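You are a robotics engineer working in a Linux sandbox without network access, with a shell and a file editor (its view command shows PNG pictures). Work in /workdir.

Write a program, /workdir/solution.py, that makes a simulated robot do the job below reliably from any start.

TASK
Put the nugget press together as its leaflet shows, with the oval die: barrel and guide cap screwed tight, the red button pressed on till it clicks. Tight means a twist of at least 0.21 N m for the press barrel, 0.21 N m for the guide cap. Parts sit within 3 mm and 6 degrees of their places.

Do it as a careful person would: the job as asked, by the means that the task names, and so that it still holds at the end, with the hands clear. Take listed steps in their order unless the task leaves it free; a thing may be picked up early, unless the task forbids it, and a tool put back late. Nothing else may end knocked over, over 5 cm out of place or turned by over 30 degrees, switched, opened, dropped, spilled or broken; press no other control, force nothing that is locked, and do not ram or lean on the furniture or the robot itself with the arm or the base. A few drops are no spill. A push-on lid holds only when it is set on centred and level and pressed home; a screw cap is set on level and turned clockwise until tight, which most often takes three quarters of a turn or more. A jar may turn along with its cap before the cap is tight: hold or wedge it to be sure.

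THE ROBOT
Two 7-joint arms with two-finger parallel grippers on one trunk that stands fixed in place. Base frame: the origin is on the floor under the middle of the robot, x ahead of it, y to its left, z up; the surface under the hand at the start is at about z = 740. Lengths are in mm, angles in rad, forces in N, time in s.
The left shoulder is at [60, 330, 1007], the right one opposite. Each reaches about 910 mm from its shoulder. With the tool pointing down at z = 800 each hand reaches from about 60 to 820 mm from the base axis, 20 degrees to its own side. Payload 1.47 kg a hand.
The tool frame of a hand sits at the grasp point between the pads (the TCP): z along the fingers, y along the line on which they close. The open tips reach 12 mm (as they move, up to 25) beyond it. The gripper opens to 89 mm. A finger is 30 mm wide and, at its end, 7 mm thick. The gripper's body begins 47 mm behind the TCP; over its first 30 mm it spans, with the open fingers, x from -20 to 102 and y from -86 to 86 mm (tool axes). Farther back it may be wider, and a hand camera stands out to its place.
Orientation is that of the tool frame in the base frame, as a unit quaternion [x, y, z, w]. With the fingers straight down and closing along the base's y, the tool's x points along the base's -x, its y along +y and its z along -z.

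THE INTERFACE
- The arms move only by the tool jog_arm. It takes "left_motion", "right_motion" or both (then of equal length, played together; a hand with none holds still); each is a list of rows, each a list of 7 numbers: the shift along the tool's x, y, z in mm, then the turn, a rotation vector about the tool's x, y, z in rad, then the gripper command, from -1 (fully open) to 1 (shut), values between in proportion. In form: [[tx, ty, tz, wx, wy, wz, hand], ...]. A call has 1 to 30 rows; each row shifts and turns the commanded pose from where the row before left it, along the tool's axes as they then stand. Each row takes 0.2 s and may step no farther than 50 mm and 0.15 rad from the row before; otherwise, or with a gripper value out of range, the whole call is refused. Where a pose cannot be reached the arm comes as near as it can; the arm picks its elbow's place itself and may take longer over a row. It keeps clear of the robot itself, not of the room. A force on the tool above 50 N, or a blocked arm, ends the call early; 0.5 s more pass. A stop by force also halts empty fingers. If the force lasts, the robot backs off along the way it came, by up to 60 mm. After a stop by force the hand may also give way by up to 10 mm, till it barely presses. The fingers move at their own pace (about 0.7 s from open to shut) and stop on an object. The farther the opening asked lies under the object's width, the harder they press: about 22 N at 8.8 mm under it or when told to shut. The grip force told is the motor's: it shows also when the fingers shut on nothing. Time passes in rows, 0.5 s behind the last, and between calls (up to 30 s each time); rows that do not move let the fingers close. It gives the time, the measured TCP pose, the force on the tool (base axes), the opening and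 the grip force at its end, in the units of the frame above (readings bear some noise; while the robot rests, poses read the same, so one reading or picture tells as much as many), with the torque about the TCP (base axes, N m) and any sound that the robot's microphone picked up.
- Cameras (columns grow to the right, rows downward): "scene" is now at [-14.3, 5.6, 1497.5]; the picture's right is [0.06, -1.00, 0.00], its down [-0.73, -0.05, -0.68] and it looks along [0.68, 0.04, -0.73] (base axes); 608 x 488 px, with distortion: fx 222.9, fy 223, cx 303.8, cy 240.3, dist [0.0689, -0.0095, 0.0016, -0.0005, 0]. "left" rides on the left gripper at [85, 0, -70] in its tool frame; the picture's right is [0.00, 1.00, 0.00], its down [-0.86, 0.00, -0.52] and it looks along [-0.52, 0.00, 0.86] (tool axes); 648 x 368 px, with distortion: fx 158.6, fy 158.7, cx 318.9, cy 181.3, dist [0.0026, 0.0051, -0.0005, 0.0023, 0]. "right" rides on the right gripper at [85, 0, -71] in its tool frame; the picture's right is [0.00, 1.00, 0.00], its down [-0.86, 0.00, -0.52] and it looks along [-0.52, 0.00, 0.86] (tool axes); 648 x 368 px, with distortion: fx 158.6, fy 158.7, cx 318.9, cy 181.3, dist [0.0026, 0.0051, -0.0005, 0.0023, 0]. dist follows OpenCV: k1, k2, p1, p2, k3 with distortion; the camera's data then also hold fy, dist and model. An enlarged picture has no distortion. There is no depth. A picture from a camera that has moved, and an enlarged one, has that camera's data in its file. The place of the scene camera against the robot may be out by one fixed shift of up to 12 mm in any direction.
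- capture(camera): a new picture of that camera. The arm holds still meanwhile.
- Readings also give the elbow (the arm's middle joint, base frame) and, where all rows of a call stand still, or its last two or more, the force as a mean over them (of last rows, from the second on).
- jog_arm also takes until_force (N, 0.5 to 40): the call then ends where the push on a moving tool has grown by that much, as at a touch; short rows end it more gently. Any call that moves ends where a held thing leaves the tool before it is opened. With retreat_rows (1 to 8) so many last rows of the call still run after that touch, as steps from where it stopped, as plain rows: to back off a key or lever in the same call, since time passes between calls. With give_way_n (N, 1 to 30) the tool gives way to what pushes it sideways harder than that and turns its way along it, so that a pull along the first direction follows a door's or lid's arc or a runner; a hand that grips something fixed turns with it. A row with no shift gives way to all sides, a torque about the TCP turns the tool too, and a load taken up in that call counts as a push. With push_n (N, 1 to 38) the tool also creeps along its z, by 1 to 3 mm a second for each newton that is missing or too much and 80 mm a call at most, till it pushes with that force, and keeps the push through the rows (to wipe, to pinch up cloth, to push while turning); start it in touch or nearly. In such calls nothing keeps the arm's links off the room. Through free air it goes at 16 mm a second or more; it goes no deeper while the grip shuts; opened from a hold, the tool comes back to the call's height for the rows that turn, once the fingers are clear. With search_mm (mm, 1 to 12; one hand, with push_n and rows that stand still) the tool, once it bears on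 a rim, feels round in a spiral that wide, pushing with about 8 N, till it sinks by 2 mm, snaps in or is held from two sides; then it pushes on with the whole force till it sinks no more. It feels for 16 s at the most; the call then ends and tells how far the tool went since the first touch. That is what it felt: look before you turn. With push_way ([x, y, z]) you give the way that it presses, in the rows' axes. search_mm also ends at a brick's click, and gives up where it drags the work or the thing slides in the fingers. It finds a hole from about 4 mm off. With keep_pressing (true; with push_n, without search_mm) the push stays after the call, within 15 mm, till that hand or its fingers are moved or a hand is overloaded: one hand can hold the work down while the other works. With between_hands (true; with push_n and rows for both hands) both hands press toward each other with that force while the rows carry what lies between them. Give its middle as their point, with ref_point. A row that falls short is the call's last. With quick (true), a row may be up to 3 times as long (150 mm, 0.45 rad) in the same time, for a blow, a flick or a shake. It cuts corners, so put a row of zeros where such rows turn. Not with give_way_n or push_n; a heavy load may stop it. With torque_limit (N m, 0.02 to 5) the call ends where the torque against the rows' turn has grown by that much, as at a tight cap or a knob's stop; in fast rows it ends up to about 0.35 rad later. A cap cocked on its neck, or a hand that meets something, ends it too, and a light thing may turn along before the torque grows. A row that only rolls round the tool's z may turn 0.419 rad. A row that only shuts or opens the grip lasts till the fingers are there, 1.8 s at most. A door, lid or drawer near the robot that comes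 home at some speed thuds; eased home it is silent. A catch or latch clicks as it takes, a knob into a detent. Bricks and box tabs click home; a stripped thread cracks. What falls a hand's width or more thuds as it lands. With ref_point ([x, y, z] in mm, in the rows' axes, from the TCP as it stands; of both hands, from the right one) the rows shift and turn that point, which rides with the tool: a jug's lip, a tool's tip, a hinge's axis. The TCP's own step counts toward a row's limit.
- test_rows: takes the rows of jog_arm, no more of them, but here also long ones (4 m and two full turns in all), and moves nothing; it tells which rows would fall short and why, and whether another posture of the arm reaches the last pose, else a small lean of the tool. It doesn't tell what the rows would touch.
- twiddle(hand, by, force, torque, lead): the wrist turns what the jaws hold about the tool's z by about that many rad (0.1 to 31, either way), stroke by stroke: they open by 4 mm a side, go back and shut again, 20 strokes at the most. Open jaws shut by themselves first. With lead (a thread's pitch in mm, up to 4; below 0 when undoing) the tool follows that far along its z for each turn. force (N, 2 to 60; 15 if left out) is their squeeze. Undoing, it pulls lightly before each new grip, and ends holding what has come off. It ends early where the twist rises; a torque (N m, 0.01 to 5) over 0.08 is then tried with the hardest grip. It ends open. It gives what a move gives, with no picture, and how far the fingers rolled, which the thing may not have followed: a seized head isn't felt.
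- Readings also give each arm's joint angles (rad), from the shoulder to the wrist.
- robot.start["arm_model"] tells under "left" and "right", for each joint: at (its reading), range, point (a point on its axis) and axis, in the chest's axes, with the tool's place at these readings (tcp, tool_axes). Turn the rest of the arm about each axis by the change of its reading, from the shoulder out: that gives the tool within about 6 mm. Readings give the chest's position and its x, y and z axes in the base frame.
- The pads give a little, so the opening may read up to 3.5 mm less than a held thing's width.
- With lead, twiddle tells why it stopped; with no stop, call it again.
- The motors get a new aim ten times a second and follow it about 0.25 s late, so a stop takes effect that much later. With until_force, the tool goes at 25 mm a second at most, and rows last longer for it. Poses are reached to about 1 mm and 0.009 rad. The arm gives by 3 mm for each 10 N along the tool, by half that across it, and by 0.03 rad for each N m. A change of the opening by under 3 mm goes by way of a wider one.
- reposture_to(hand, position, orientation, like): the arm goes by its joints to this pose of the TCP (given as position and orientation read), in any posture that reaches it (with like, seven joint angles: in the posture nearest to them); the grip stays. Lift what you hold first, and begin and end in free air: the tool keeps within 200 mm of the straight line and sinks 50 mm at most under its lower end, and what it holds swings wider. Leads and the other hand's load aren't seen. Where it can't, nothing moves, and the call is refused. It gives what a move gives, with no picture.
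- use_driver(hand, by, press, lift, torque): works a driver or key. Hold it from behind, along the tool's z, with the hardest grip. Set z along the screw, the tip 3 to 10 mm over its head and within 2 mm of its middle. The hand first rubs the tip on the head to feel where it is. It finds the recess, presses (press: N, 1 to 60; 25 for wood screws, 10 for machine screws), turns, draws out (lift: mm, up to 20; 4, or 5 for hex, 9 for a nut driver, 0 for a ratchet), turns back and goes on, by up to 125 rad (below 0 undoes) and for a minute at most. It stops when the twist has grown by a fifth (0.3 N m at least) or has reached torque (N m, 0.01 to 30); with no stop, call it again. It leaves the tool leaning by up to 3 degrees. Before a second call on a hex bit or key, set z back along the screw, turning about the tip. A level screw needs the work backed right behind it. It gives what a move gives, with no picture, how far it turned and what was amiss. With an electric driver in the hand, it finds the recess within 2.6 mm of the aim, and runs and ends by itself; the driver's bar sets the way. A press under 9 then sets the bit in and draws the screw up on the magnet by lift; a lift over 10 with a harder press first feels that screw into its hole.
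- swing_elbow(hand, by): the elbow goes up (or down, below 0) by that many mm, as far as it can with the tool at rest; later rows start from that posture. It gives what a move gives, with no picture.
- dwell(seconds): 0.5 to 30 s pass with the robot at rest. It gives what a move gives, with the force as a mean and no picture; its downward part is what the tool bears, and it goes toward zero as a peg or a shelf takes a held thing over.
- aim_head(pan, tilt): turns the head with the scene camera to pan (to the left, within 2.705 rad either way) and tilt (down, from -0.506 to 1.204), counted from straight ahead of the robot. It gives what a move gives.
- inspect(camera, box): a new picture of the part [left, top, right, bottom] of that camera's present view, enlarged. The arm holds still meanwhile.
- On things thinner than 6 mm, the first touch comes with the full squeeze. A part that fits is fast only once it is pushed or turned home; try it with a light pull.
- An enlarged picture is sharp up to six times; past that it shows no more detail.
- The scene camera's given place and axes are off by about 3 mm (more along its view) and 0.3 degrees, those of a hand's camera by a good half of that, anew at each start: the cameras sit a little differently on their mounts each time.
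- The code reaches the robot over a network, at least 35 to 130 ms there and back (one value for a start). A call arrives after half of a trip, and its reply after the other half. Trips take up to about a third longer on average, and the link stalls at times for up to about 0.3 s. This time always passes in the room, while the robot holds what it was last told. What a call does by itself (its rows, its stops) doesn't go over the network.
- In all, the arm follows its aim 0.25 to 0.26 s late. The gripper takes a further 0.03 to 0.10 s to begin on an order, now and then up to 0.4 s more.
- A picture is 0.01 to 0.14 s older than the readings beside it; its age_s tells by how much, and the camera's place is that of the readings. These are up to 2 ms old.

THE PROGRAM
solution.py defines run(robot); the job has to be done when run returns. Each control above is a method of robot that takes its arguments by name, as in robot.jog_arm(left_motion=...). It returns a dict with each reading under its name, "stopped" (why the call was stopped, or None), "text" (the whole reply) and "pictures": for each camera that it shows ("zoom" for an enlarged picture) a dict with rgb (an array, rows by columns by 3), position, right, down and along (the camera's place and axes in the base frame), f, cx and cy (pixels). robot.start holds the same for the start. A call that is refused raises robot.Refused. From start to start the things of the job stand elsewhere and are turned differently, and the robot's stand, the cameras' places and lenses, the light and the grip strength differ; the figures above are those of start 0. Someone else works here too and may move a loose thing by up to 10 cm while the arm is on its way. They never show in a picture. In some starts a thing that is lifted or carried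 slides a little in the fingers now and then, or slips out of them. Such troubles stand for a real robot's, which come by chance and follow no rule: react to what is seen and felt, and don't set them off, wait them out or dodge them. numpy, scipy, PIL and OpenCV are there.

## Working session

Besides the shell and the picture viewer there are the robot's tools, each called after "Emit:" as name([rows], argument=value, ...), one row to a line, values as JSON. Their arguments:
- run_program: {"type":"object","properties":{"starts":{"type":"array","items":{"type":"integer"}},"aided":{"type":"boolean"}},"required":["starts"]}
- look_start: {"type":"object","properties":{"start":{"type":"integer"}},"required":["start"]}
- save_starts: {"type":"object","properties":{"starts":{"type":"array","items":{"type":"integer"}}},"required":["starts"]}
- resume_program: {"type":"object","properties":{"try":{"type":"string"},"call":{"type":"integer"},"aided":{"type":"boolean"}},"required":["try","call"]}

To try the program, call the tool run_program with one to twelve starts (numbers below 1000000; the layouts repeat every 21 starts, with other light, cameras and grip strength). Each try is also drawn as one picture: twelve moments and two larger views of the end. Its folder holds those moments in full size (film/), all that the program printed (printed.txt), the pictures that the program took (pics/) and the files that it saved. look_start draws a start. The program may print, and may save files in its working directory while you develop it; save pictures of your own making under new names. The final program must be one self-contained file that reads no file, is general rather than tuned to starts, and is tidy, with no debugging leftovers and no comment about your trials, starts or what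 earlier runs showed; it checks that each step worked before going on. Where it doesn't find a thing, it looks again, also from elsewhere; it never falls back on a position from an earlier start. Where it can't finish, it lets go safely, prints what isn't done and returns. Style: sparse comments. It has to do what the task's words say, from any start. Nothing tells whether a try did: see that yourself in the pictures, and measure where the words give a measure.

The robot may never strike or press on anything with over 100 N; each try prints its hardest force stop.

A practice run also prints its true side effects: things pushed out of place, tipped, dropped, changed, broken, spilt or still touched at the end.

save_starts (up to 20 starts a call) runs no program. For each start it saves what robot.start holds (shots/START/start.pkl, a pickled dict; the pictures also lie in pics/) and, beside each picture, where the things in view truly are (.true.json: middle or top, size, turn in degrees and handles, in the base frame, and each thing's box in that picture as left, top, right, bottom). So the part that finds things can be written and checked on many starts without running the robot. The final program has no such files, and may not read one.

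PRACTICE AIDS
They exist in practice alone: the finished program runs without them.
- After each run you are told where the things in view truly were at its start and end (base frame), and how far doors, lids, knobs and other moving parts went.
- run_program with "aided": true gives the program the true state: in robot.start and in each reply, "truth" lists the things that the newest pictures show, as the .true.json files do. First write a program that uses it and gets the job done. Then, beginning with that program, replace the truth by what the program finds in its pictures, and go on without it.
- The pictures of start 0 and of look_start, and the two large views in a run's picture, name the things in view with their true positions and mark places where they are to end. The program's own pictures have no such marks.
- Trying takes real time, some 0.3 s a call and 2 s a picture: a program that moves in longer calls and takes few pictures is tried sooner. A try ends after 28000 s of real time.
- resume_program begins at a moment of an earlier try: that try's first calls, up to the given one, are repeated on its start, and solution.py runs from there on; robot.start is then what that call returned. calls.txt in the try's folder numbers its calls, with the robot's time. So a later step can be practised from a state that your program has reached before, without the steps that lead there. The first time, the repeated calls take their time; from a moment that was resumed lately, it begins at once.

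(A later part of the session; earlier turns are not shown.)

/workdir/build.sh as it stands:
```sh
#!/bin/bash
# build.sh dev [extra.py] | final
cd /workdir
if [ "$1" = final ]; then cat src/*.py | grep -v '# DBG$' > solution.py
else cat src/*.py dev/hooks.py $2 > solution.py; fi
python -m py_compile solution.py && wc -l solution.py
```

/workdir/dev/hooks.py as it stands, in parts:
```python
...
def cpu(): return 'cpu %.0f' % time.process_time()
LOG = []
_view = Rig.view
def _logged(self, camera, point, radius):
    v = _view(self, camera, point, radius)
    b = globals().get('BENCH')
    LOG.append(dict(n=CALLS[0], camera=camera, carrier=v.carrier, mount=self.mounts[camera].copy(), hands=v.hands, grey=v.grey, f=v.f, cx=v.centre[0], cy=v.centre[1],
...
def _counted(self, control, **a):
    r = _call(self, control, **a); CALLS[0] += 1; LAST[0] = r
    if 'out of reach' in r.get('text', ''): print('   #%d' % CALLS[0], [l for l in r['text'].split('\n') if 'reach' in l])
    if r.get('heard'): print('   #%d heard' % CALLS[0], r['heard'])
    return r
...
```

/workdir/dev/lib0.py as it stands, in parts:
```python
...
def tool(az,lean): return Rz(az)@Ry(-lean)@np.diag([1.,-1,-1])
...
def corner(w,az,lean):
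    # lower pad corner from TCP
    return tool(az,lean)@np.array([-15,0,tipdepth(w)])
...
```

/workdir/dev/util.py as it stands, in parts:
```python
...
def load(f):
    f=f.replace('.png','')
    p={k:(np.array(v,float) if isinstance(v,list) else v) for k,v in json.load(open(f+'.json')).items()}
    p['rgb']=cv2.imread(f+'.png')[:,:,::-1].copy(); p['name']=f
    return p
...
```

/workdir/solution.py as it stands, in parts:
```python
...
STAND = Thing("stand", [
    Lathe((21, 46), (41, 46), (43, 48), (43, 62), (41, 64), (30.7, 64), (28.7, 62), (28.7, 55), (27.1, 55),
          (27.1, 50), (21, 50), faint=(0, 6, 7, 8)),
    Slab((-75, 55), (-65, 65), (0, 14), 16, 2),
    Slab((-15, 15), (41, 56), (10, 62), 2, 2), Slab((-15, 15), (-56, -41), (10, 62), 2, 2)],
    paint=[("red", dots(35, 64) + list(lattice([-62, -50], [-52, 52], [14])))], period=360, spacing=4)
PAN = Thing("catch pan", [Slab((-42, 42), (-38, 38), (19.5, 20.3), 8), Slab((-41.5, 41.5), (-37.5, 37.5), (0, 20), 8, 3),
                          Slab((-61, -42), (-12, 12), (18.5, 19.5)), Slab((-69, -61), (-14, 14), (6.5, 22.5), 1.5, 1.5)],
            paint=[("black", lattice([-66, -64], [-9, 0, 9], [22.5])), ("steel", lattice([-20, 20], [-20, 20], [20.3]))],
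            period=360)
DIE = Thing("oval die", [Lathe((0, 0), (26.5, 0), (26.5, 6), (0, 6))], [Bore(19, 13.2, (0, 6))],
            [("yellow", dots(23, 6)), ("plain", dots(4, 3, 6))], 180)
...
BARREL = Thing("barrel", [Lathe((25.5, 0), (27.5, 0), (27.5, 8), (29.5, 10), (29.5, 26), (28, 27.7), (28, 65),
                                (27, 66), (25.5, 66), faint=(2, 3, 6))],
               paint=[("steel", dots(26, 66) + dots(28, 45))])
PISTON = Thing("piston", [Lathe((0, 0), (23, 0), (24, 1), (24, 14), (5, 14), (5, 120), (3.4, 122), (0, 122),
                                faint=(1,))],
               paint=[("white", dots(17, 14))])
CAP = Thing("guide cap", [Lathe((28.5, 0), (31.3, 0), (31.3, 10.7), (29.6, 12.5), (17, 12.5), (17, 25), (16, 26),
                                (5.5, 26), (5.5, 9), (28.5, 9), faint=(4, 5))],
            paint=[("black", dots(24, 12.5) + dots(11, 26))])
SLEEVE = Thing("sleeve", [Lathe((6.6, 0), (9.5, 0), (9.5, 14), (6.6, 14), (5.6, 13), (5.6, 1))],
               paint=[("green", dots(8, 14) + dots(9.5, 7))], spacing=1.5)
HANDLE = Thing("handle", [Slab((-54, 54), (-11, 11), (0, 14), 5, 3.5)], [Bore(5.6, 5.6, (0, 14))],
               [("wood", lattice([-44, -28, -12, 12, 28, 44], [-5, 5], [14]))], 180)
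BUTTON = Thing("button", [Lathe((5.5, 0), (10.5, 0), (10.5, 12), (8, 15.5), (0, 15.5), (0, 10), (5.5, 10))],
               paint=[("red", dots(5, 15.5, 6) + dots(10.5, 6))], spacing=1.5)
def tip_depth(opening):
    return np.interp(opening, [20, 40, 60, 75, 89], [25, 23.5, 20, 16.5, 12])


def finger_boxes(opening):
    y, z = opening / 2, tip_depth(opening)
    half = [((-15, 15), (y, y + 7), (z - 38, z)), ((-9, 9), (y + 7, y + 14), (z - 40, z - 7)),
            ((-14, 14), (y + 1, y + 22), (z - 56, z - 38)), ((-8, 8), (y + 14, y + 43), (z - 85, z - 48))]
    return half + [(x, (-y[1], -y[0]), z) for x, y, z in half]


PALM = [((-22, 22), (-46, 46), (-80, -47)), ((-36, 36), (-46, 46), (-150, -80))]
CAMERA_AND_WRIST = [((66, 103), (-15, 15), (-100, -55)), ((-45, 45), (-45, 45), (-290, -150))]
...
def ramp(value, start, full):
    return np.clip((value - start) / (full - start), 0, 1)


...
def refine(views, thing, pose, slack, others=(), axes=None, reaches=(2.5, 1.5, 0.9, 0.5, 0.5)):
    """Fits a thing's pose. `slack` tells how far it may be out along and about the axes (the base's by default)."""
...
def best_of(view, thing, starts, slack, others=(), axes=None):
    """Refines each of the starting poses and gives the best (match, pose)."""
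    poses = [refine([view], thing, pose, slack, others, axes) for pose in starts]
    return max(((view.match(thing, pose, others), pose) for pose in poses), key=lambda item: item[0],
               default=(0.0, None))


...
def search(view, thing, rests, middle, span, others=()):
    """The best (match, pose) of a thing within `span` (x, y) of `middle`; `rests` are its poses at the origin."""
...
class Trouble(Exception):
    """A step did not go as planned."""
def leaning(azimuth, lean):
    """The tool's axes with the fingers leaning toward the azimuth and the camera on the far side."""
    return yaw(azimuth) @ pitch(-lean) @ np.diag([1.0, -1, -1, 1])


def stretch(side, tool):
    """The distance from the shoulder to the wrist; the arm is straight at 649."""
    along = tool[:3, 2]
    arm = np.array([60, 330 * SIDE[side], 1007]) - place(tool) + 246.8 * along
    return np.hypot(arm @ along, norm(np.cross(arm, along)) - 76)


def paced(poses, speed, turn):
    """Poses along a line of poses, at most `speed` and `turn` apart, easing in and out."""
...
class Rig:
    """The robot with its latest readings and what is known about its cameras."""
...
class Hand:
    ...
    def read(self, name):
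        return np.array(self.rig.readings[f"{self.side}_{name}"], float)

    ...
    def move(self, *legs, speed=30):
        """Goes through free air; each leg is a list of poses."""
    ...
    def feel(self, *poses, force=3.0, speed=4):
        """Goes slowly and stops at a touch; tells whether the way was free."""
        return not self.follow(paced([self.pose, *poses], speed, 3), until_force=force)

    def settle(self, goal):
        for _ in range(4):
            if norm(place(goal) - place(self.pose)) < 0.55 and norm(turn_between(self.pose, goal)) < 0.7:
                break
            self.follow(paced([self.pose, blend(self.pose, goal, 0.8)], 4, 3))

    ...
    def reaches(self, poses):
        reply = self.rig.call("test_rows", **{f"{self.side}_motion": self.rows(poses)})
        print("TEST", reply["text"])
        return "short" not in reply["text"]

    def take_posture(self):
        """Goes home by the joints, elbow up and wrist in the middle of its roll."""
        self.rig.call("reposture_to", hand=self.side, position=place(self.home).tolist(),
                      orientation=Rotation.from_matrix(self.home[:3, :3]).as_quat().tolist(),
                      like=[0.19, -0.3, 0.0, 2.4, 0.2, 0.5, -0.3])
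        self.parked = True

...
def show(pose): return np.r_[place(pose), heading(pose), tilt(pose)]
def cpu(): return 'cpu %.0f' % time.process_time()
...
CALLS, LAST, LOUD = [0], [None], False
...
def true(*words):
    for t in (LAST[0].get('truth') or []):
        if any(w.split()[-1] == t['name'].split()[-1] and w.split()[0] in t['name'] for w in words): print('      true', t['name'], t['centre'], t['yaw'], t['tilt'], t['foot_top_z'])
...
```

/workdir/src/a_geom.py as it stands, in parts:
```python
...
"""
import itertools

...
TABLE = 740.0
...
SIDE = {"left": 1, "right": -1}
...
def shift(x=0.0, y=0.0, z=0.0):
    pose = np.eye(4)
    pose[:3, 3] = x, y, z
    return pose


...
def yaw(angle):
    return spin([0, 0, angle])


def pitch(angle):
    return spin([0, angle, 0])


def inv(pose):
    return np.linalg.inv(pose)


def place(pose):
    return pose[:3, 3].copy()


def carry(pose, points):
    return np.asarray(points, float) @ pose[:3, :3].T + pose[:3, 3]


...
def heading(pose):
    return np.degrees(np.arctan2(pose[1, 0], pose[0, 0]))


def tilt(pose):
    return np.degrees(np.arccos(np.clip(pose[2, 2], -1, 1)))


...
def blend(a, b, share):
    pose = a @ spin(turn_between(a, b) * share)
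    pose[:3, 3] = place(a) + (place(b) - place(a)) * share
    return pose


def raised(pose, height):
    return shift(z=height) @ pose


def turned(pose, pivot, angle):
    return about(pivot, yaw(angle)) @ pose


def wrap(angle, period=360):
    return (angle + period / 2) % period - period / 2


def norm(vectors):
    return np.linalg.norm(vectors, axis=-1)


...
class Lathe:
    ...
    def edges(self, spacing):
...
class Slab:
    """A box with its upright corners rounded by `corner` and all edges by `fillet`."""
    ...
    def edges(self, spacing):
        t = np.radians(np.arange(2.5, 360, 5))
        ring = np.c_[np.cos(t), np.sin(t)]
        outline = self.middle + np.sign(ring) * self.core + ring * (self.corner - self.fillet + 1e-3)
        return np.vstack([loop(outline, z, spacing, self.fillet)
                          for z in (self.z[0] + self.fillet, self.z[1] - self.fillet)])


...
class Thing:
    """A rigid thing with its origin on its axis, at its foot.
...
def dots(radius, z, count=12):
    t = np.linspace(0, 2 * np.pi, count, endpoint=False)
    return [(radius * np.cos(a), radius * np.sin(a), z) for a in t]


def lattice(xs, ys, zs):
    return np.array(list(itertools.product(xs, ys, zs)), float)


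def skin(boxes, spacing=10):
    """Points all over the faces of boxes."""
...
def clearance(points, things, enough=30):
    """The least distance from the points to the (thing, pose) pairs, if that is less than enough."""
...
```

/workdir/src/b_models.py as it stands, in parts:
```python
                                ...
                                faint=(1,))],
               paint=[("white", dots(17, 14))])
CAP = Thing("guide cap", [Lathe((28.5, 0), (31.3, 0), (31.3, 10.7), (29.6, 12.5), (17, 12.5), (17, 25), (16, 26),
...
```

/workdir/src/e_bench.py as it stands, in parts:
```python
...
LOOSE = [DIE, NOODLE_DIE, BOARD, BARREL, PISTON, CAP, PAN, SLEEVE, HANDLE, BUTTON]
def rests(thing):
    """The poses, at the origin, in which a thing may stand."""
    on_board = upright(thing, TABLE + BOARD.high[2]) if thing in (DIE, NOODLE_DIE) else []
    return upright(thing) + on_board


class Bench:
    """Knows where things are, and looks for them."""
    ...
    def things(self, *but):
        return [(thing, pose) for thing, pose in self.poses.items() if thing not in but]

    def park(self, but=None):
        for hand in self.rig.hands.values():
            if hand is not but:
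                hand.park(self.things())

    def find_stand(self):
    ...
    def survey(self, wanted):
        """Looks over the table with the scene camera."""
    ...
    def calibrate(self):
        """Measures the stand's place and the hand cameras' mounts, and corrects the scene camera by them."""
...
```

```bash
cd /workdir; cat >> src/e_bench.py <<'E'

    def track(self, view, thing, span=8):
        """Fits a thing near where it was last seen; tells whether it is there."""
        pose = self.poses[thing]
        rest = shift(*-place(pose)[:2]) @ pose
        match, found = search(view, thing, [rest], place(pose), (span, span), self.things(thing))
        print("  track", thing.name, round(match, 2), found is not None and show(found)); true(thing.name)  # DBG
        if match > 0.4:
            self.poses[thing] = found
        return match > 0.4

    def follow(self, view, thing):
        """Finds a thing anew, also if it was moved; gives how far it has gone."""
        before = self.poses[thing]
        if not self.track(view, thing):
            del self.poses[thing]
            match, pose = search(view, thing, rests(thing), place(before), (115, 115), self.things())
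            print("  follow", thing.name, round(match, 2), pose is not None and show(pose))  # DBG
            if match < 0.45:
                return np.inf
            self.poses[thing] = pose
        return norm(place(self.poses[thing]) - place(before))
E
cat > src/f_plan.py <<'E'


# ---------------------------------------------------------------- planning

@dataclass(eq=False)
class Part:
    """Heights are those of the part's foot above the table."""
    thing: Thing
    seat: np.ndarray  # its final pose in the stand's frame
    mouth: float      # where it meets what it goes on or into
    stop: float       # where lowering it ends
    width: float      # between the pads
    corner: tuple     # the pads' lowest corner: ahead of the part's axis, above its foot
    leans: tuple
    azimuths: tuple = tuple(range(0, 360, 10))
    screwed: bool = False

    @property
    def opening(self):
        return min(self.width + 22, 80)

    def grips(self):
        """Pairs of a cost and the tool's pose in the part's frame."""
        tip = shift(15, 0, -tip_depth(self.width))
        return [(0.5 * rank, yaw(azimuth) @ shift(self.corner[0], 0, self.corner[1]) @ leaning(0, lean) @ tip)
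                for azimuth in self.azimuths for rank, lean in enumerate(self.leans)]


@dataclass
class Load:
    part: Part
    pose: np.ndarray  # in the tool's frame


PARTS = [Part(PAN, shift(0.5, 0, 14), 14, 14, 28, (-75, 3.5), (30, 22, 40), (0,)),
         Part(DIE, shift(z=50) @ yaw(90), 64, 63, 52.5, (-2, 1), (25, 32)),
         Part(BARREL, shift(z=56), 64, 62, 55.5, (-2, 33), (30, 38), screwed=True),
         Part(PISTON, shift(z=56), 122, 56, 9.5, (-2, 80), (30, 38)),
         Part(CAP, shift(z=113), 178, 119, 62.5, (-2, 1.5), (35, 42), screwed=True),
         Part(SLEEVE, shift(z=139), 178, 139, 19, (-2, 1.5), (35, 28, 42)),
         Part(HANDLE, shift(z=153) @ yaw(90), 178, 153, 22, (-2, 1.5), (35, 42, 49, 56), (0, 180)),
         Part(BUTTON, shift(z=168), 178, 168, 21, (-2, 3), (35, 28, 42))]
PITCH, STROKE = 3.0, 70.0

LEAFLET = Thing("leaflet", [Slab((0, 30), (-190, 210), (0, 330))], spacing=50), shift(122) @ pitch(18)
NEIGHBOURS = Thing("other kits", [Slab((-260, 130), (-600, -300), (0, 45)), Slab((-260, 130), (275, 600), (0, 45)),
                                  Slab((-260, 130), (385, 600), (0, 105))], spacing=50)


def azimuth_of(tool):
    return wrap(np.degrees(np.arctan2(tool[1, 1], tool[0, 1])) + 90)


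def hand_skin(opening):
    return skin(finger_boxes(opening) + PALM + CAMERA_AND_WRIST)


class Planner:
    """Weighs the ways to pick a part up and take it along one of several routes."""

    def __init__(self, part, stand, things):
        self.part, self.body, self.costs = part, hand_skin(part.opening), {}
        self.things, self.neighbours = [*things, (LEAFLET[0], stand @ LEAFLET[1])], [(NEIGHBOURS, stand)]

    def strain(self, side, tool):
        """The cost of a hand's pose: for a stretched arm, a twisted wrist and little room."""
        key = side, np.round(tool + 1e-3, 1).tobytes()
        if key not in self.costs:
            bearing = np.degrees(np.arctan2(tool[1, 3] - 330 * SIDE[side], tool[0, 3] - 60))
            far, twist = stretch(side, tool), abs(wrap(azimuth_of(tool) - bearing))
            self.costs[key] = np.inf
            if far < 638 and twist < 110:
                points = carry(raised(tool, 4), self.body)
                room = clearance(points, self.things, 15)
                if room > 2:
                    self.costs[key] = (4 * ramp(far, 590, 638) ** 2 + (twist / 80) ** 2 + 5 * ramp(room, 15, 2) ** 2
                                       + ramp(clearance(points, self.neighbours, 10), 10, -15))
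        return self.costs[key]

    def options(self, pose, routes, hover):
        """(side, grip, route), the best first; `routes` are pairs of a cost and the part's poses."""
        found = []
        for side, (cost, grip) in itertools.product(SIDE, self.part.grips()):
            cost += max(self.strain(side, raised(pose @ grip, height)) for height in (0, 25, hover))
            for extra, route in routes if cost < np.inf else ():
                total = cost + extra + max(self.strain(side, step @ grip) for step in route)
                total += abs(azimuth_of(route[0] @ grip) - azimuth_of(pose @ grip)) / 180
                if total < np.inf:
                    found.append((total, side, grip, route))
        print("  options", len(found), sorted(round(option[0], 1) for option in found)[:3])  # DBG
        return [option[1:] for option in sorted(found, key=lambda option: option[0])]
E
cat > src/g_job.py <<'E'


# ---------------------------------------------------------------- the job

class Job:
    def __init__(self, robot):
        self.rig = Rig(robot)
        self.bench = Bench(self.rig)
        self.done = []

    @property
    def stand(self):
        return self.bench.poses[STAND]

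    def height(self, hand):
        return (hand.pose @ hand.load.pose)[2, 3] - TABLE

    def routes(self, part):
        """The ways onto the press: a cost and the part's poses, from the first in free air to its seat."""
        seat = self.stand @ part.seat
        if part.thing is PAN:
            return [(0, [seat @ shift(x, 0, z) for x, z in ((-95, 6), (-35, 6), (-25, 2), (0, 0))])]
        routes = []
        for turn in range(0, 360, 10):
            end = raised(seat @ yaw(turn), part.stop - part.seat[2, 3])
            route = [raised(end, part.mouth + 16 - part.stop), end] + [end @ yaw(-STROKE)] * part.screwed
            if not part.thing.period or turn % part.thing.period == 0:
                routes.append((0, route))
        return routes

    def hover(self, part):
        return part.thing.high[2] - part.corner[1] + 25

    def plan(self, part, routes):
        pose, hover = self.bench.poses[part.thing], self.hover(part)
        loose = self.bench.things(part.thing, *(other.thing for other in self.done))
        for side, grip, route in Planner(part, self.stand, loose).options(pose, routes, hover)[:60:3]:
            hand, above = self.rig.hands[side], raised(pose @ grip, hover)
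            if hand.reaches([above, pose @ grip, above, *(step @ grip for step in route)]):
                print("  plan", part.thing.name, side, round(azimuth_of(pose @ grip)), round(azimuth_of(route[0] @ grip)), round(180 - tilt(grip)))  # DBG
                return hand, grip, route
            print("  no reach", side, round(azimuth_of(pose @ grip)), round(azimuth_of(route[0] @ grip)), LAST[0]["text"][:200])  # DBG
        raise Trouble(f"no hand can take the {part.thing.name}")

    def fetch(self, part, routes):
        """Picks a part up; gives the hand and the route that suits its grip."""
        thing, bench = part.thing, self.bench
        for _ in range(5):
            if thing not in bench.poses:
                bench.park()
                bench.survey([thing])
            if thing not in bench.poses:
                raise Trouble(f"the {thing.name} is not to be seen")
            hand, grip, route = self.plan(part, routes)
            bench.park(but=hand)
            hand.grip(part.opening)
            above = raised(bench.poses[thing] @ grip, self.hover(part))
            hand.travel(above, bench.things())
            if bench.follow(hand.view(carry(bench.poses[thing], thing.middle), 115), thing) > 10:
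                continue
            if self.grasp(hand, part, grip):
                return hand, route
            hand.grip(part.opening)
            hand.feel(raised(hand.pose, above[2, 3] - hand.pose[2, 3]), force=8, speed=6)
        raise Trouble(f"the {thing.name} could not be picked up")

    def grasp(self, hand, part, grip):
        thing, bench = part.thing, self.bench
        pose = bench.poses[thing]
        hand.move([raised(pose @ grip, self.hover(part))])
        if not hand.feel(raised(pose @ grip, 5), speed=5):
            return False
        if not bench.track(hand.view(carry(pose, thing.middle), thing.radius + 10), thing, 4):
            return False
        pose = bench.poses[thing]
        hand.settle(raised(pose @ grip, 4))
        if hand.feel(pose @ grip, speed=2):
            hand.settle(pose @ grip)
        else:
            hand.feel(raised(hand.pose, 1))
        print("  at grip", place(hand.pose) - place(pose @ grip), hand.read("contact_force"))  # DBG
        hand.grip(0)
        print("  width", hand.width, hand.read("grip_force"), hand.read("contact_force"))  # DBG
        if abs(hand.width - part.width) > 4:
            return False
        held = inv(hand.pose) @ bench.poses.pop(thing)
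        held[1, 3] = 0
        hand.load = Load(part, held)
        hand.feel(raised(hand.pose, 12), force=8)
        return True

    def weigh_up(self, hand):
        """Looks how the part lies in the fingers."""
        thing, pose = hand.load.part.thing, hand.pose @ hand.load.pose
        view = hand.view(carry(pose, thing.middle), thing.radius + 12)
        axes, others = yaw(azimuth_of(hand.pose)), self.bench.things()
        match, found = best_of(view, thing, [pose], [1.5, 0.4, 1.0, 0.3, 1.5, 2], others, axes)
        print("  held", round(match, 2), show(found), "was", show(pose)); true(thing.name)  # DBG
        hand.load.pose = inv(view.carrier) @ found

    def bring(self, hand, pose):
        hand.travel(pose @ inv(hand.load.pose), self.bench.things())
        self.weigh_up(hand)
        hand.settle(pose @ inv(hand.load.pose))

    def lower(self, hand, pose):
        """Lowers the part until it bears; tells whether it got as far as the pose."""
        goal = pose @ inv(hand.load.pose)
        if hand.pose[2, 3] > goal[2, 3] + 8:
            hand.feel(raised(goal, 5), speed=3)
        for _ in range(3):
            if hand.push < 4:
                hand.feel(raised(goal, -4), speed=1.5)
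            print("  lowered", show(hand.pose @ hand.load.pose), hand.read("contact_force"))  # DBG
            if hand.pose[2, 3] < goal[2, 3] + 2.5:
                return True
        return False

    def release(self, hand, opening=None):
        part = hand.load.part
        self.bench.poses[part.thing], hand.load = hand.pose @ hand.load.pose, None
        hand.grip(opening or part.opening)
        hand.feel(raised(hand.pose, self.hover(part)), force=8, speed=6)

    def put_aside(self, part, lane):
        """Sets a part down where it is out of the lane's way."""
        pose, others = self.bench.poses[part.thing], self.bench.things(part.thing)
        routes = []
        for spot in carry(self.stand, lattice(range(-190, 31, 20), range(-220, 221, 20), [0])):
            there = shift(*(spot - place(pose))) @ pose
            outline = carry(there, part.thing.edges[::4, :3])
            room = min(clearance(outline, others, 40), clearance(lane, [(part.thing, there)], 40))
            if room > 15:
                routes.append((norm(spot - place(pose)) / 150 + (40 - room) / 8, [raised(there, 30), there]))
        hand, route = self.fetch(part, sorted(routes, key=lambda route: route[0])[:8])
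        self.bring(hand, route[0])
        self.lower(hand, route[-1])
        self.release(hand)

    def clear_lane(self, pan):
        grip, steps = pan.grips()[0][1], self.routes(pan)[0][1]
        body = np.vstack([PAN.edges[:, :3], carry(grip, hand_skin(pan.opening))])
        lane = np.vstack([carry(blend(steps[0], steps[-1], share), body) for share in np.linspace(0, 1, 12) ** 2])
        for part in PARTS[1:]:
            if part.thing in self.bench.poses and clearance(lane, [(part.thing, self.bench.poses[part.thing])]) < 2.5:
                print("aside", part.thing.name)  # DBG
                self.put_aside(part, lane)

    def slide_in(self, hand, route):
        tools = [step @ inv(hand.load.pose) for step in route]
        hand.feel(*tools[1:3], speed=4)
        hand.feel(raised(tools[3], 2), speed=2)
        print("  slid", show(hand.pose @ hand.load.pose), hand.read("contact_force"))  # DBG
        if norm(place(hand.pose)[:2] - place(tools[3])[:2]) > 2.5:
            hand.feel(*tools[2::-1], force=8)
            return False
        return self.lower(hand, route[3])

    def twist(self, hand, begin, angle, pace, limit):
        """One clockwise stroke along the thread; gives the angle turned and whether the torque stopped it."""
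        before = azimuth_of(hand.pose)
        arc = [raised(turned(begin, place(self.stand), -a), -PITCH * a / 360) for a in np.linspace(0, angle, 8)[1:]]
        why = hand.follow(paced([hand.pose, *arc], 3, pace), torque_limit=limit)
        print("  twist", round(before - azimuth_of(hand.pose)), why and why[:16], hand.read("contact_force"), hand.read("wrist_torque") * 100, hand.width)  # DBG
        return before - azimuth_of(hand.pose), bool(why) or abs(hand.read("wrist_torque")[2]) > 0.3

    def regrip(self, hand, begin):
        load, hand.load = hand.load, None
        hand.grip(load.part.opening)
        hand.move([begin])
        hand.settle(begin)
        hand.grip(0)
        hand.load = load

    def screw(self, hand, start):
        """Turns the part stroke by stroke until it is tight."""
        part = hand.load.part
        top, travel = start @ inv(hand.load.pose), part.stop - part.seat[2, 3]
        begin, total = raised(top, -0.7), 0.0
        for _ in range(20):
            angle, tight = self.twist(hand, begin, STROKE, 5 if total < 600 else 2.8, 0.3)
            total += angle
            begin = raised(top, -min(PITCH * total / 360, travel))
            self.regrip(hand, begin)
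            if tight:
                angle, tight = self.twist(hand, begin, 22, 0.85, 0.45)
                total += angle
                if angle < 18 or tight:
                    print("  tight after", round(total))  # DBG
                    return
                self.regrip(hand, begin)
        raise Trouble(f"the {part.thing.name} does not get tight")

    def check(self, hand, part):
        """Looks at a part on the press from above and aslant; gives how far and how many degrees it is off."""
        thing, seat = part.thing, self.stand @ part.seat
        guess = seat @ yaw(heading(inv(seat) @ self.bench.poses[thing]))
        self.bench.poses[thing] = guess
        middle, radius = carry(guess, thing.middle), thing.radius + 12
        views = [hand.view(middle, radius)]
        top = max(middle[2] + thing.high[2] / 2, TABLE + 100)
        aside = shift(*middle[:2], top + 45) @ yaw(np.clip(azimuth_of(hand.pose), -50, 50)) @ shift(-110) @ leaning(0, 45)
        hand.travel(aside, self.bench.things())
        views.append(hand.view(middle, radius))
        others = self.bench.things(thing)
        pose = refine(views, thing, guess, [2, 2, 2, 2, 2, 5], others)
        print("  check", [round(view.match(thing, pose, others), 2) for view in views], show(pose)); true(thing.name)  # DBG
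        self.bench.poses[thing] = pose

    def fit(self, part):
        if part.thing is PAN:
            self.clear_lane(part)
        hand, route = self.fetch(part, self.routes(part))
        for _ in range(3):
            self.bring(hand, route[0])
            if self.slide_in(hand, route) if part.thing is PAN else self.lower(hand, route[1]):
                break
            hand.feel(route[0] @ inv(hand.load.pose), force=8)
        else:
            raise Trouble(f"the {part.thing.name} does not go on")
        if part.screwed:
            self.screw(hand, route[1])
        if part.thing is BUTTON:
            hand.feel(raised(hand.pose, -8), force=5, speed=1)
        self.release(hand, part.width + 10 if part.thing is DIE else None)
        self.check(hand, part)
        self.done.append(part)

    def work(self):
        for hand in self.rig.hands.values():
            hand.take_posture()
        self.bench.find_stand()
        self.bench.survey(LOOSE)
        self.bench.calibrate()
        for part in PARTS:
            print(part.thing.name, CALLS, cpu(), self.rig.readings["clock"])  # DBG
            self.fit(part)
        self.bench.park()


def run(robot):
    Job(robot).work()
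E
sed -i 's/^import itertools$/import itertools\nfrom dataclasses import dataclass/' src/a_geom.py
./build.sh dev; python -c "
import solution as s, numpy as np
for a in (-80,0,40): print(s.azimuth_of(s.leaning(a,30)), s.tilt(s.leaning(a,30)))"
```

```text
1252 solution.py
-80.0 150.0
0.0 150.0
40.0 150.0
```

Emit:
run_program(starts=[0], aided=true)

```text
start 0: the program ran to its end; ended at 893 s after 451 calls; force stops 0; side effects: none; picture: runs/016_start0/film.png
truly, at the start (base frame, mm): catch pan middle [722.0, -132.0, 751.0], turned -93.0 degrees; oval die middle [608.0, 189.0, 758.0], turned -57.0 degrees; press piston middle [735.0, 253.0, 801.0], turned -86.0 degrees; portion sleeve middle [559.0, -181.0, 747.0], turned 176.0 degrees; press handle middle [691.0, -207.0, 747.0], turned -6.0 degrees; press barrel middle [704.0, 158.0, 773.0], turned -88.0 degrees; guide cap middle [584.0, -89.0, 753.0], turned 85.0 degrees; handle button middle [603.0, -159.0, 748.0], turned 33.0 degrees; die board middle [598.0, 231.0, 747.0], turned -77.0 degrees; noodle die middle [588.0, 272.0, 758.0], turned -77.0 degrees; nugget press stand middle [713.0, 30.0, 772.0], turned -90.0 degrees; party box cover middle [628.0, -372.0, 757.0], turned 0.0 degrees; enamel pot cover middle [598.0, 440.0, 761.0], turned -90.0 degrees
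truly, at the end (base frame, mm): catch pan middle [710.0, 30.0, 765.0], turned -90.0 degrees; oval die middle [723.0, 30.0, 793.0], turned -94.0 degrees; press piston middle [722.0, 30.0, 857.0], turned -86.0 degrees; portion sleeve middle [723.0, 30.0, 886.0], turned -174.0 degrees; press handle middle [723.0, 31.0, 900.0], turned 90.0 degrees; press barrel middle [723.0, 30.0, 829.0], turned -78.0 degrees; guide cap middle [723.0, 30.0, 866.0], turned 105.0 degrees; handle button middle [722.0, 30.0, 916.0], turned 32.0 degrees; gold divider middle [568.0, -507.0, 768.0], turned -90.0 degrees; gold divider middle [568.0, -537.0, 768.0], turned -90.0 degrees; divider holder middle [568.0, -522.0, 749.0], turned -90.0 degrees; enamel pot cover middle [598.0, 440.0, 761.0], turned -90.0 degrees; charcoal cartridge middle [588.0, 630.0, 761.0], turned -90.0 degrees; party box cover middle [628.0, -372.0, 757.0], turned 0.0 degrees; noodle die middle [588.0, 272.0, 758.0], turned -77.0 degrees; oil filter pot middle [723.0, 525.0, 790.0], turned -90.0 degrees
.209, 0.07
  no reach right 10 10 right hand would fall short: row 5 (row 5: the arm would meet the other arm; short by 12.0 mm and 0.0 rad; no clear posture reaches the last pose from here; it does with the tool turned by [0.209, 0.0
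  plan sleeve right 30 40 35
  track sleeve 0.6 [ 558.8 -180.9  740.    -0.     0. ]
      true portion sleeve [559.0, -181.0, 747.0] 176.0 0 [740.0, 754.0]
  track sleeve 0.8 [ 558.6 -181.1  740.     0.     0. ]
      true portion sleeve [559.0, -181.0, 747.0] 176.0 0 [740.0, 754.0]
  at grip [-0.2 -0.4  0.2] [-0.3 -0.3  0.1]
  width 18.2 21.9 [-0.1 -0.3  0.6]
  held 0.86 [723.7  31.5 932.    9.8   0.2] was [723.8  31.4 932.    9.8   0.3]
      true portion sleeve [724.0, 32.0, 939.0] -174.0 0 [932.0, 946.0]
  lowered [723.6  30.6 879.2   9.8   0.1] [0.  0.1 1. ]
  check [0.8, 0.84] [723.4  30.4 879.8   9.8   0.3]
      true portion sleeve [723.0, 31.0, 886.0] -174.0 0 [879.0, 893.0]
handle [381] cpu 130 775.0
  options 6 [np.float64(3.7), np.float64(3.9), np.float64(4.3)]
  plan handle right -6 90 56
  track handle 0.74 [ 691.4 -206.7  740.    -5.7    0. ]
      true press handle [691.0, -207.0, 747.0] -6.0 0 [740.0, 754.0]
  track handle 0.77 [ 691.4 -206.9  740.    -5.8    0. ]
      true press handle [691.0, -207.0, 747.0] -6.0 0 [740.0, 754.0]
  at grip [ 0.2  0.5 -0.1] [ 0.5 -0.2  0.7]
  width 21.7 22.0 [ 0.   0.1 -0.1]
  held 0.73 [723.1  29.9 935.   89.8   0.2] was [723.1  30.1 934.3  89.9   0.2]
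      true press handle [723.0, 30.0, 942.0] 90.0 0 [934.0, 949.0]
  lowered [723.4  31.7 893.8  89.9   0.2] [0.2 0.9 0.8]
  check [0.71, 0.47] [723.1  30.1 893.4  90.2   0.5]
      true press handle [723.0, 31.0, 900.0] 90.0 0 [893.0, 907.0]
button [412] cpu 133 825.1
  options 1422 [np.float64(0.0), np.float64(0.0), np.float64(0.0)]
  plan button right 20 20 35
  track button 0.78 [ 602.8 -159.   740.     0.     0. ]
      true handle button [603.0, -159.0, 748.0] 33.0 0 [740.0, 756.0]
  track button 0.86 [ 602.6 -159.3  740.     0.     0. ]
      true handle button [603.0, -159.0, 748.0] 33.0 0 [740.0, 756.0]
  at grip [0.7 0.9 0.2] [-0.1  0.  -0.1]
  width 20.7 22.1 [-0.6 -0.7 -1.4]
  held 0.81 [722.5  29.4 932.8   0.1   0.2] was [722.7  29.6 933.    0.1   0. ]
      true handle button [723.0, 30.0, 941.0] 32.0 0 [933.0, 949.0]
   #441 heard snap
  lowered [722.6  30.2 907.3  -0.    0.1] [0.5 0.8 1.1]
  check [0.82, 0.83] [722.4  30.2 907.6   0.    0.2]
      true handle button [722.0, 30.0, 916.0] 32.0 0 [908.0, 924.0]
```

```bash
cd /workdir; cut -c1-170 runs/016_start0/printed.txt | sed -n '22,175p'
```

```text
catch pan [36] cpu 93 116.8
  options 6 [np.float64(0.9), np.float64(1.0), np.float64(1.4)]
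  plan catch pan right -3 0 30
  track catch pan 0.62 [ 736.7 -132.3  740.    -3.     0. ]
      true catch pan [722.0, -132.0, 751.0] -93.0 0 [740.0, 763.0]
  track catch pan 0.58 [ 736.7 -132.5  740.    -3.     0. ]
      true catch pan [722.0, -132.0, 751.0] -93.0 0 [740.0, 763.0]
  at grip [0.  0.3 0.5] [-0.7  0.1 -0.3]
  width 27.9 21.9 [-0.7 -0.2 -0.7]
  held 0.6 [627.   31.  760.2  -0.3   1.2] was [627.1  31.  759.9  -0.    0.1]
      true catch pan [613.0, 31.0, 771.0] -90.0 0 [759.0, 783.0]
  slid [723.6  30.4 755.7  -0.    0.5] [-0.2  0.2 -0.1]
  lowered [724.6  31.1 755.5   0.2   0.5] [0.3 0.6 0.2]
  check [0.51, 0.7] [723.8  30.4 755.    0.2   0.7]
      true catch pan [710.0, 30.0, 765.0] -90.0 0 [754.0, 777.0]
oval die [67] cpu 96 172.4
  options 59 [np.float64(1.7), np.float64(2.2), np.float64(2.3)]
  no reach left 15 -20 left hand would fall short: row 4, 5 (row 4: the arm would meet the other arm; short by 43.0 mm and 0.122 rad; no clear posture reaches the last po
  plan oval die left -45 -80 25
  track oval die 0.83 [608.3 189.  754.5 -56.6   0. ]
      true oval die [608.0, 189.0, 758.0] -57.0 0 [755.0, 761.0]
  track oval die 0.73 [608.  189.1 754.5 -57.6   0. ]
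      true oval die [608.0, 189.0, 758.0] -57.0 0 [755.0, 761.0]
  at grip [ 0.3 -0.   0. ] [-0.2 -0.1  0. ]
  width 51.8 21.8 [0.4 0.3 0.4]
  held 0.86 [721.7  30.6 820.5 -89.4   0.5] was [721.7  31.3 818.9 -89.9   0.5]
      true oval die [722.0, 31.0, 823.0] -89.0 0 [820.0, 826.0]
  lowered [723.7  30.6 805.3 -90.4   0.2] [1.2 0.2 0.6]
  check [0.82, 0.85] [722.7  30.4 790.  -94.    0.8]
      true oval die [723.0, 30.0, 793.0] -94.0 0 [790.0, 796.0]
barrel [99] cpu 102 225.3
  options 441 [np.float64(0.3), np.float64(0.3), np.float64(0.3)]
  plan barrel left 0 10 30
  track barrel 0.52 [704.3 158.7 740.   -0.    0. ]
      true press barrel [704.0, 158.0, 773.0] -88.0 0 [740.0, 806.0]
  track barrel 0.61 [704.5 158.5 740.   -0.1   0. ]
      true press barrel [704.0, 158.0, 773.0] -88.0 0 [740.0, 806.0]
  at grip [ 0.4 -0.2 -0. ] [ 0.1 -0.4 -0.4]
  width 56.0 22.5 [-0.6 -0.4  0.6]
  held 0.65 [722.8  29.7 820.2   9.3   0.2] was [722.6  29.6 819.5   9.3   0.2]
      true press barrel [723.0, 30.0, 853.0] -79.0 0 [819.0, 886.0]
  lowered [723.2  30.5 803.2   9.8   0.4] [-0.8 -0.2 -2.6]
  twist 70 None [ 2.9 -0.2  1.6] [  5. -24.   3.] 56.0
  twist 70 None [ 0.8  1.4 -0.1] [ 6. -4.  0.] 56.1
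  twist 69 None [-2.4  2.1  0.4] [3. 3. 7.] 55.9
  twist 70 None [1.4 0.4 0.3] [-7. -3. -2.] 55.6
  twist 69 None [-0.8  0.5 -1.1] [-6. -7.  2.] 55.3
  twist 70 None [1.  1.9 0.1] [0. 3. 1.] 54.8
  twist 70 None [0.1 4.1 1.4] [ 20. -11.   2.] 54.8
  twist 70 None [-0.5  0.7  2.4] [3. 0. 3.] 54.9
  twist 70 None [1.4 1.5 2.2] [0. 5. 6.] 54.9
  twist 70 None [-0.2  0.7 -1. ] [-1.  0.  1.] 54.7
  twist 23 stopped in row 1 [-0.7  0.5  0.4] [  3.  -3. -21.] 54.9
  twist 10 stopped in row 1 [ 0.1  2.3 -0.2] [ 1.  1. -5.] 55.3
  tight after 732
  check [0.49, 0.63] [723.   30.1 796.3  -0.5   0.1]
      true press barrel [723.0, 30.0, 829.0] -78.0 0 [796.0, 862.0]
piston [206] cpu 111 439.7
  options 518 [np.float64(0.0), np.float64(0.0), np.float64(0.1)]
  plan piston left -20 -20 30
  track piston 0.83 [734.4 253.4 740.   -0.    0. ]
      true press piston [735.0, 253.0, 801.0] -86.0 0 [740.0, 862.0]
  track piston 0.79 [734.3 253.5 740.   -0.    0. ]
      true press piston [735.0, 253.0, 801.0] -86.0 0 [740.0, 862.0]
  at grip [-0.7  0.1  0.6] [ 0.3 -0.4  0.5]
  width 9.4 21.9 [-0.1  0.  -0.1]
  held 0.45 [724.   31.  877.9   0.1   0. ] was [723.3  31.3 877.8   0.1   0.1]
      true press piston [724.0, 31.0, 938.0] -86.0 0 [877.0, 999.0]
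  lowered [723.1  30.2 796.6   0.1   0.1] [ 0.1 -0.8  0.7]
  check [0.0, 0.0] [723.   29.9 795.7   0.1   0.1]
      true press piston [723.0, 30.0, 857.0] -86.0 0 [796.0, 918.0]
guide cap [238] cpu 117 497.0
  options 576 [np.float64(0.4), np.float64(0.4), np.float64(0.4)]
  no reach right 40 60 right hand would fall short: row 6 (row 6: the arm would meet the other arm; short by 0.0 mm and 0.401 rad; no clear posture reaches the last pose 
  no reach right 30 60 right hand would fall short: row 6 (row 6: the arm would meet the other arm; short by 0.0 mm and 0.419 rad; no clear posture reaches the last pose 
  plan guide cap left -10 10 35
  track guide cap 0.73 [584.3 -88.5 740.   -0.    0. ]
      true guide cap [584.0, -89.0, 753.0] 85.0 0 [740.0, 766.0]
  track guide cap 0.86 [583.9 -88.4 740.   -0.1   0. ]
      true guide cap [584.0, -89.0, 753.0] 85.0 0 [740.0, 766.0]
  at grip [0.1 0.7 0.1] [-0.1 -0.2 -0.5]
  width 63.0 21.6 [-0.3 -0.1  1.1]
  held 0.8 [723.1  30.3 933.   19.5   0.1] was [722.8  30.  932.9  19.5   0. ]
      true guide cap [724.0, 30.0, 946.0] 105.0 0 [933.0, 959.0]
  lowered [722.7  30.  859.6  19.5   0.3] [ 0.9 -0.4 -0.7]
  twist 70 None [ 0.6 -0.6  3.3] [0. 4. 1.] 63.0
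  twist 71 None [ 4.9 -3.3 -0.1] [-20.   7.   2.] 63.0
  twist 70 None [ 0.  -0.4  2. ] [1. 0. 0.] 63.1
  twist 70 None [ 0.6 -1.8  0.4] [-1. -7.  5.] 63.1
  twist 70 None [-1.3  0.6  0.1] [ 2. -3. -2.] 63.1
  twist 70 None [-0.6 -0.3  0.6] [-4. -1.  0.] 62.8
  twist 70 None [-1.5  0.4  2.4] [-4. 19.  5.] 62.5
  twist 70 None [-3.7  2.5  3.1] [4. 0. 2.] 61.8
  twist 70 None [-2.9  1.6  0.5] [3. 0. 2.] 62.1
  twist 70 None [ 0.2 -2.3  2.8] [ 4. -6.  8.] 62.5
  twist 16 stopped in row 8 [0.6 1.6 0.2] [ -3.   0. -14.] 62.3
  twist 11 stopped in row 1 [-0.2  2.5 -0.1] [-4.  3.  2.] 62.8
  tight after 727
  check [0.77, 0.56] [722.9  30.2 853.5   8.9   0.2]
      true guide cap [723.0, 30.0, 866.0] 105.0 0 [853.0, 879.0]
sleeve [350] cpu 124 717.6
  options 1478 [np.float64(0.0), np.float64(0.0), np.float64(0.1)]
  no reach right 20 20 right hand would fall short: row 5 (row 5: the arm would meet the other arm; short by 7.0 mm and 0.0 rad; no clear posture reaches the last pose fr
  no reach right 10 10 right hand would fall short: row 5 (row 5: the arm would meet the other arm; short by 12.0 mm and 0.0 rad; no clear posture reaches the last pose f
  plan sleeve right 30 40 35
  track sleeve 0.6 [ 558.8 -180.9  740.    -0.     0. ]
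      true portion sleeve [559.0, -181.0, 747.0] 176.0 0 [740.0, 754.0]
  track sleeve 0.8 [ 558.6 -181.1  740.     0.     0. ]
      true portion sleeve [559.0, -181.0, 747.0] 176.0 0 [740.0, 754.0]
  at grip [-0.2 -0.4  0.2] [-0.3 -0.3  0.1]
  width 18.2 21.9 [-0.1 -0.3  0.6]
  held 0.86 [723.7  31.5 932.    9.8   0.2] was [723.8  31.4 932.    9.8   0.3]
      true portion sleeve [724.0, 32.0, 939.0] -174.0 0 [932.0, 946.0]
  lowered [723.6  30.6 879.2   9.8   0.1] [0.  0.1 1. ]
  check [0.8, 0.84] [723.4  30.4 879.8   9.8   0.3]
      true portion sleeve [723.0, 31.0, 886.0] -174.0 0 [879.0, 893.0]
handle [381] cpu 130 775.0
  options 6 [np.float64(3.7), np.float64(3.9), np.float64(4.3)]
  plan handle right -6 90 56
  track handle 0.74 [ 691.4 -206.7  740.    -5.7    0. ]
      true press handle [691.0, -207.0, 747.0] -6.0 0 [740.0, 754.0]
  track handle 0.77 [ 691.4 -206.9  740.    -5.8    0. ]
      true press handle [691.0, -207.0, 747.0] -6.0 0 [740.0, 754.0]
  at grip [ 0.2  0.5 -0.1] [ 0.5 -0.2  0.7]
  width 21.7 22.0 [ 0.   0.1 -0.1]
  held 0.73 [723.1  29.9 935.   89.8   0.2] was [723.1  30.1 934.3  89.9   0.2]
      true press handle [723.0, 30.0, 942.0] 90.0 0 [934.0, 949.0]
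  lowered [723.4  31.7 893.8  89.9   0.2] [0.2 0.9 0.8]
  check [0.71, 0.47] [723.1  30.1 893.4  90.2   0.5]
      true press handle [723.0, 31.0, 900.0] 90.0 0 [893.0, 907.0]
button [412] cpu 133 825.1
  options 1422 [np.float64(0.0), np.float64(0.0), np.float64(0.0)]
  plan button right 20 20 35
  track button 0.78 [ 602.8 -159.   740.     0.     0. ]
      true handle button [603.0, -159.0, 748.0] 33.0 0 [740.0, 756.0]
  track button 0.86 [ 602.6 -159.3  740.     0.     0. ]
      true handle button [603.0, -159.0, 748.0] 33.0 0 [740.0, 756.0]
  at grip [0.7 0.9 0.2] [-0.1  0.  -0.1]
  width 20.7 22.1 [-0.6 -0.7 -1.4]
  held 0.81 [722.5  29.4 932.8   0.1   0.2] was [722.7  29.6 933.    0.1   0. ]
      true handle button [723.0, 30.0, 941.0] 32.0 0 [933.0, 949.0]
   #441 heard snap
  lowered [722.6  30.2 907.3  -0.    0.1] [0.5 0.8 1.1]
  check [0.82, 0.83] [722.4  30.2 907.6   0.    0.2]
      true handle button [722.0, 30.0, 916.0] 32.0 0 [908.0, 924.0]
```

View /workdir/runs/016_start0/film.png

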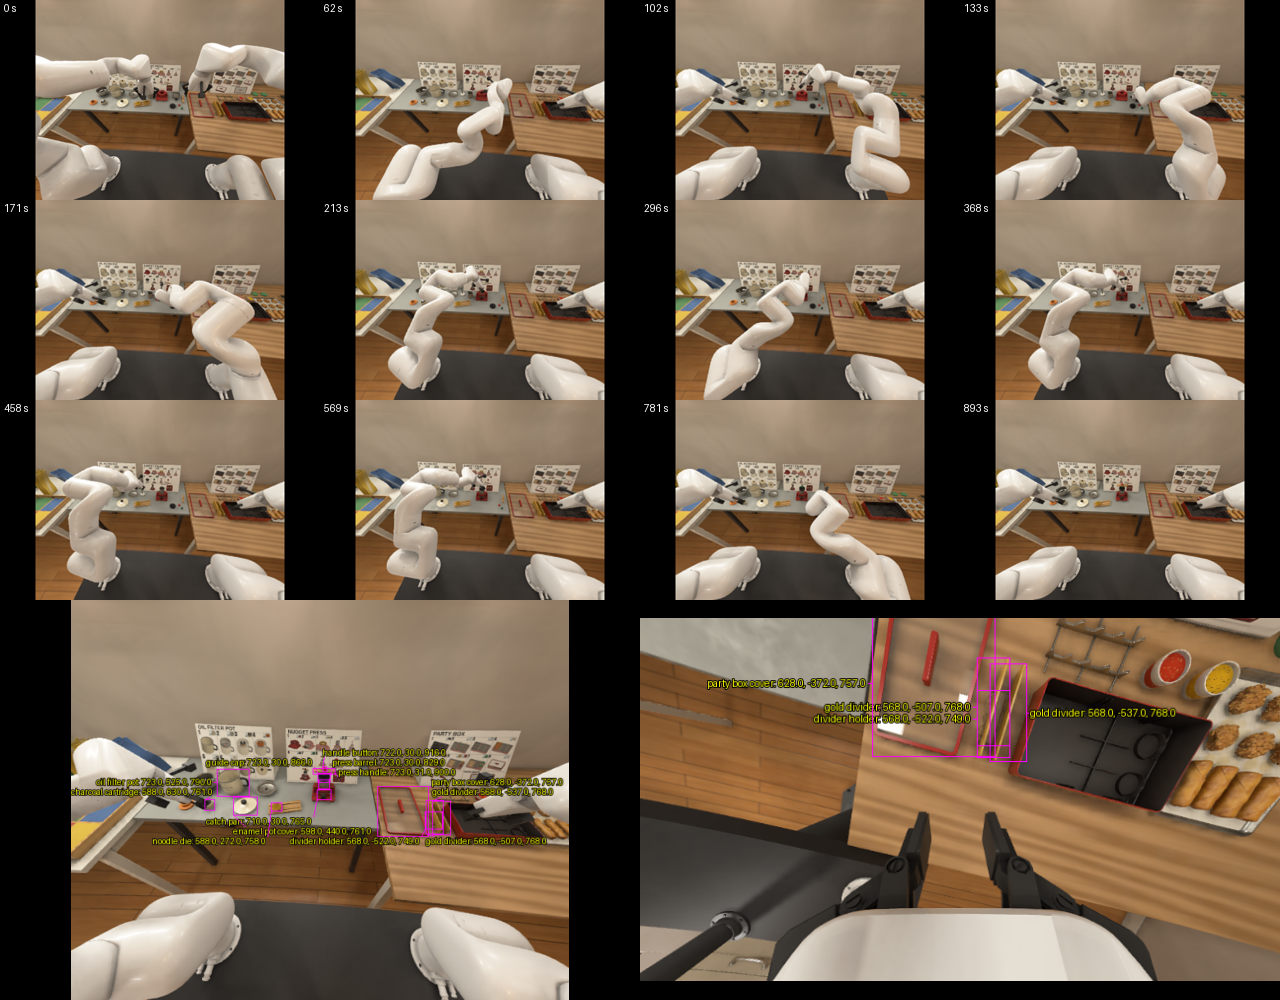

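```bash
cd /workdir; python - <<'E'
s=open('src/g_job.py').read()
s=s.replace('''            hand, above = self.rig.hands[side], raised(pose @ grip, hover)
''','''            hand, above = self.rig.hands[side], raised(pose @ grip, hover)
            self.bench.park(but=hand)
''')
s=s.replace('''            bench.park(but=hand)
            hand.grip(part.opening)
''','''            hand.grip(part.opening)
''')
s=s.replace("goal[2, 3] + 2.5:","goal[2, 3] + 3.5:")
s=s.replace('''        for part in PARTS:
            print(part.thing.name, CALLS, cpu(), self.rig.readings["clock"])  # DBG
            self.fit(part)
        self.bench.park()
''','''        troubles = 0
        while len(self.done) < len(PARTS) and troubles < 4:
            part = PARTS[len(self.done)]
            print(part.thing.name, CALLS, cpu(), self.rig.readings["clock"])  # DBG
            try:
                self.fit(part)
            except Trouble as trouble:
                print("TROUBLE", CALLS, trouble, [(h.side, show(h.pose), h.width) for h in self.rig.hands.values()])  # DBG
                troubles += 1
                self.recover()
        self.bench.park()

    def recover(self):
        for hand in self.rig.hands.values():
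            if hand.load and hand.width > 0.6 * hand.load.part.width:
                raise Trouble("still holding")
            if hand.load:
                hand.load = None
                hand.view(place(hand.pose) - [0, 0, 50], 200)
                hand.grip(89)
                hand.feel(raised(hand.pose, 30), force=8)
        self.bench.park()
        self.bench.survey([part.thing for part in PARTS if part not in self.done])
''')
open('src/g_job.py','w').write(s)
s=open('src/b_models.py').read()
s=s.replace('''               paint=[("white", dots(17, 14))])''','''               marks=[("white", dots(17, 14))])''')
open('src/b_models.py','w').write(s)
s=open('dev/hooks.py').read()
s=s.replace("LOG = []","""LOG = []
import builtins
def print(*a):
    with open('log.txt', 'a') as f: builtins.print(*a, file=f)
    if a and str(a[0]).startswith(('TROUBLE', 'The ', 'Not ', 'the ')): builtins.print(*a)""")
s=s.replace("    if r.get('heard')","    if r.get('stopped') and not r['stopped'].startswith(('stopped in row')) or r.get('stopped') and 'asked' not in r['stopped']: print('   #%d STOP' % CALLS[0], r['stopped'])\n    if r.get('heard')")
open('dev/hooks.py','w').write(s)
E
./build.sh dev
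```

```text
1276 solution.py
```

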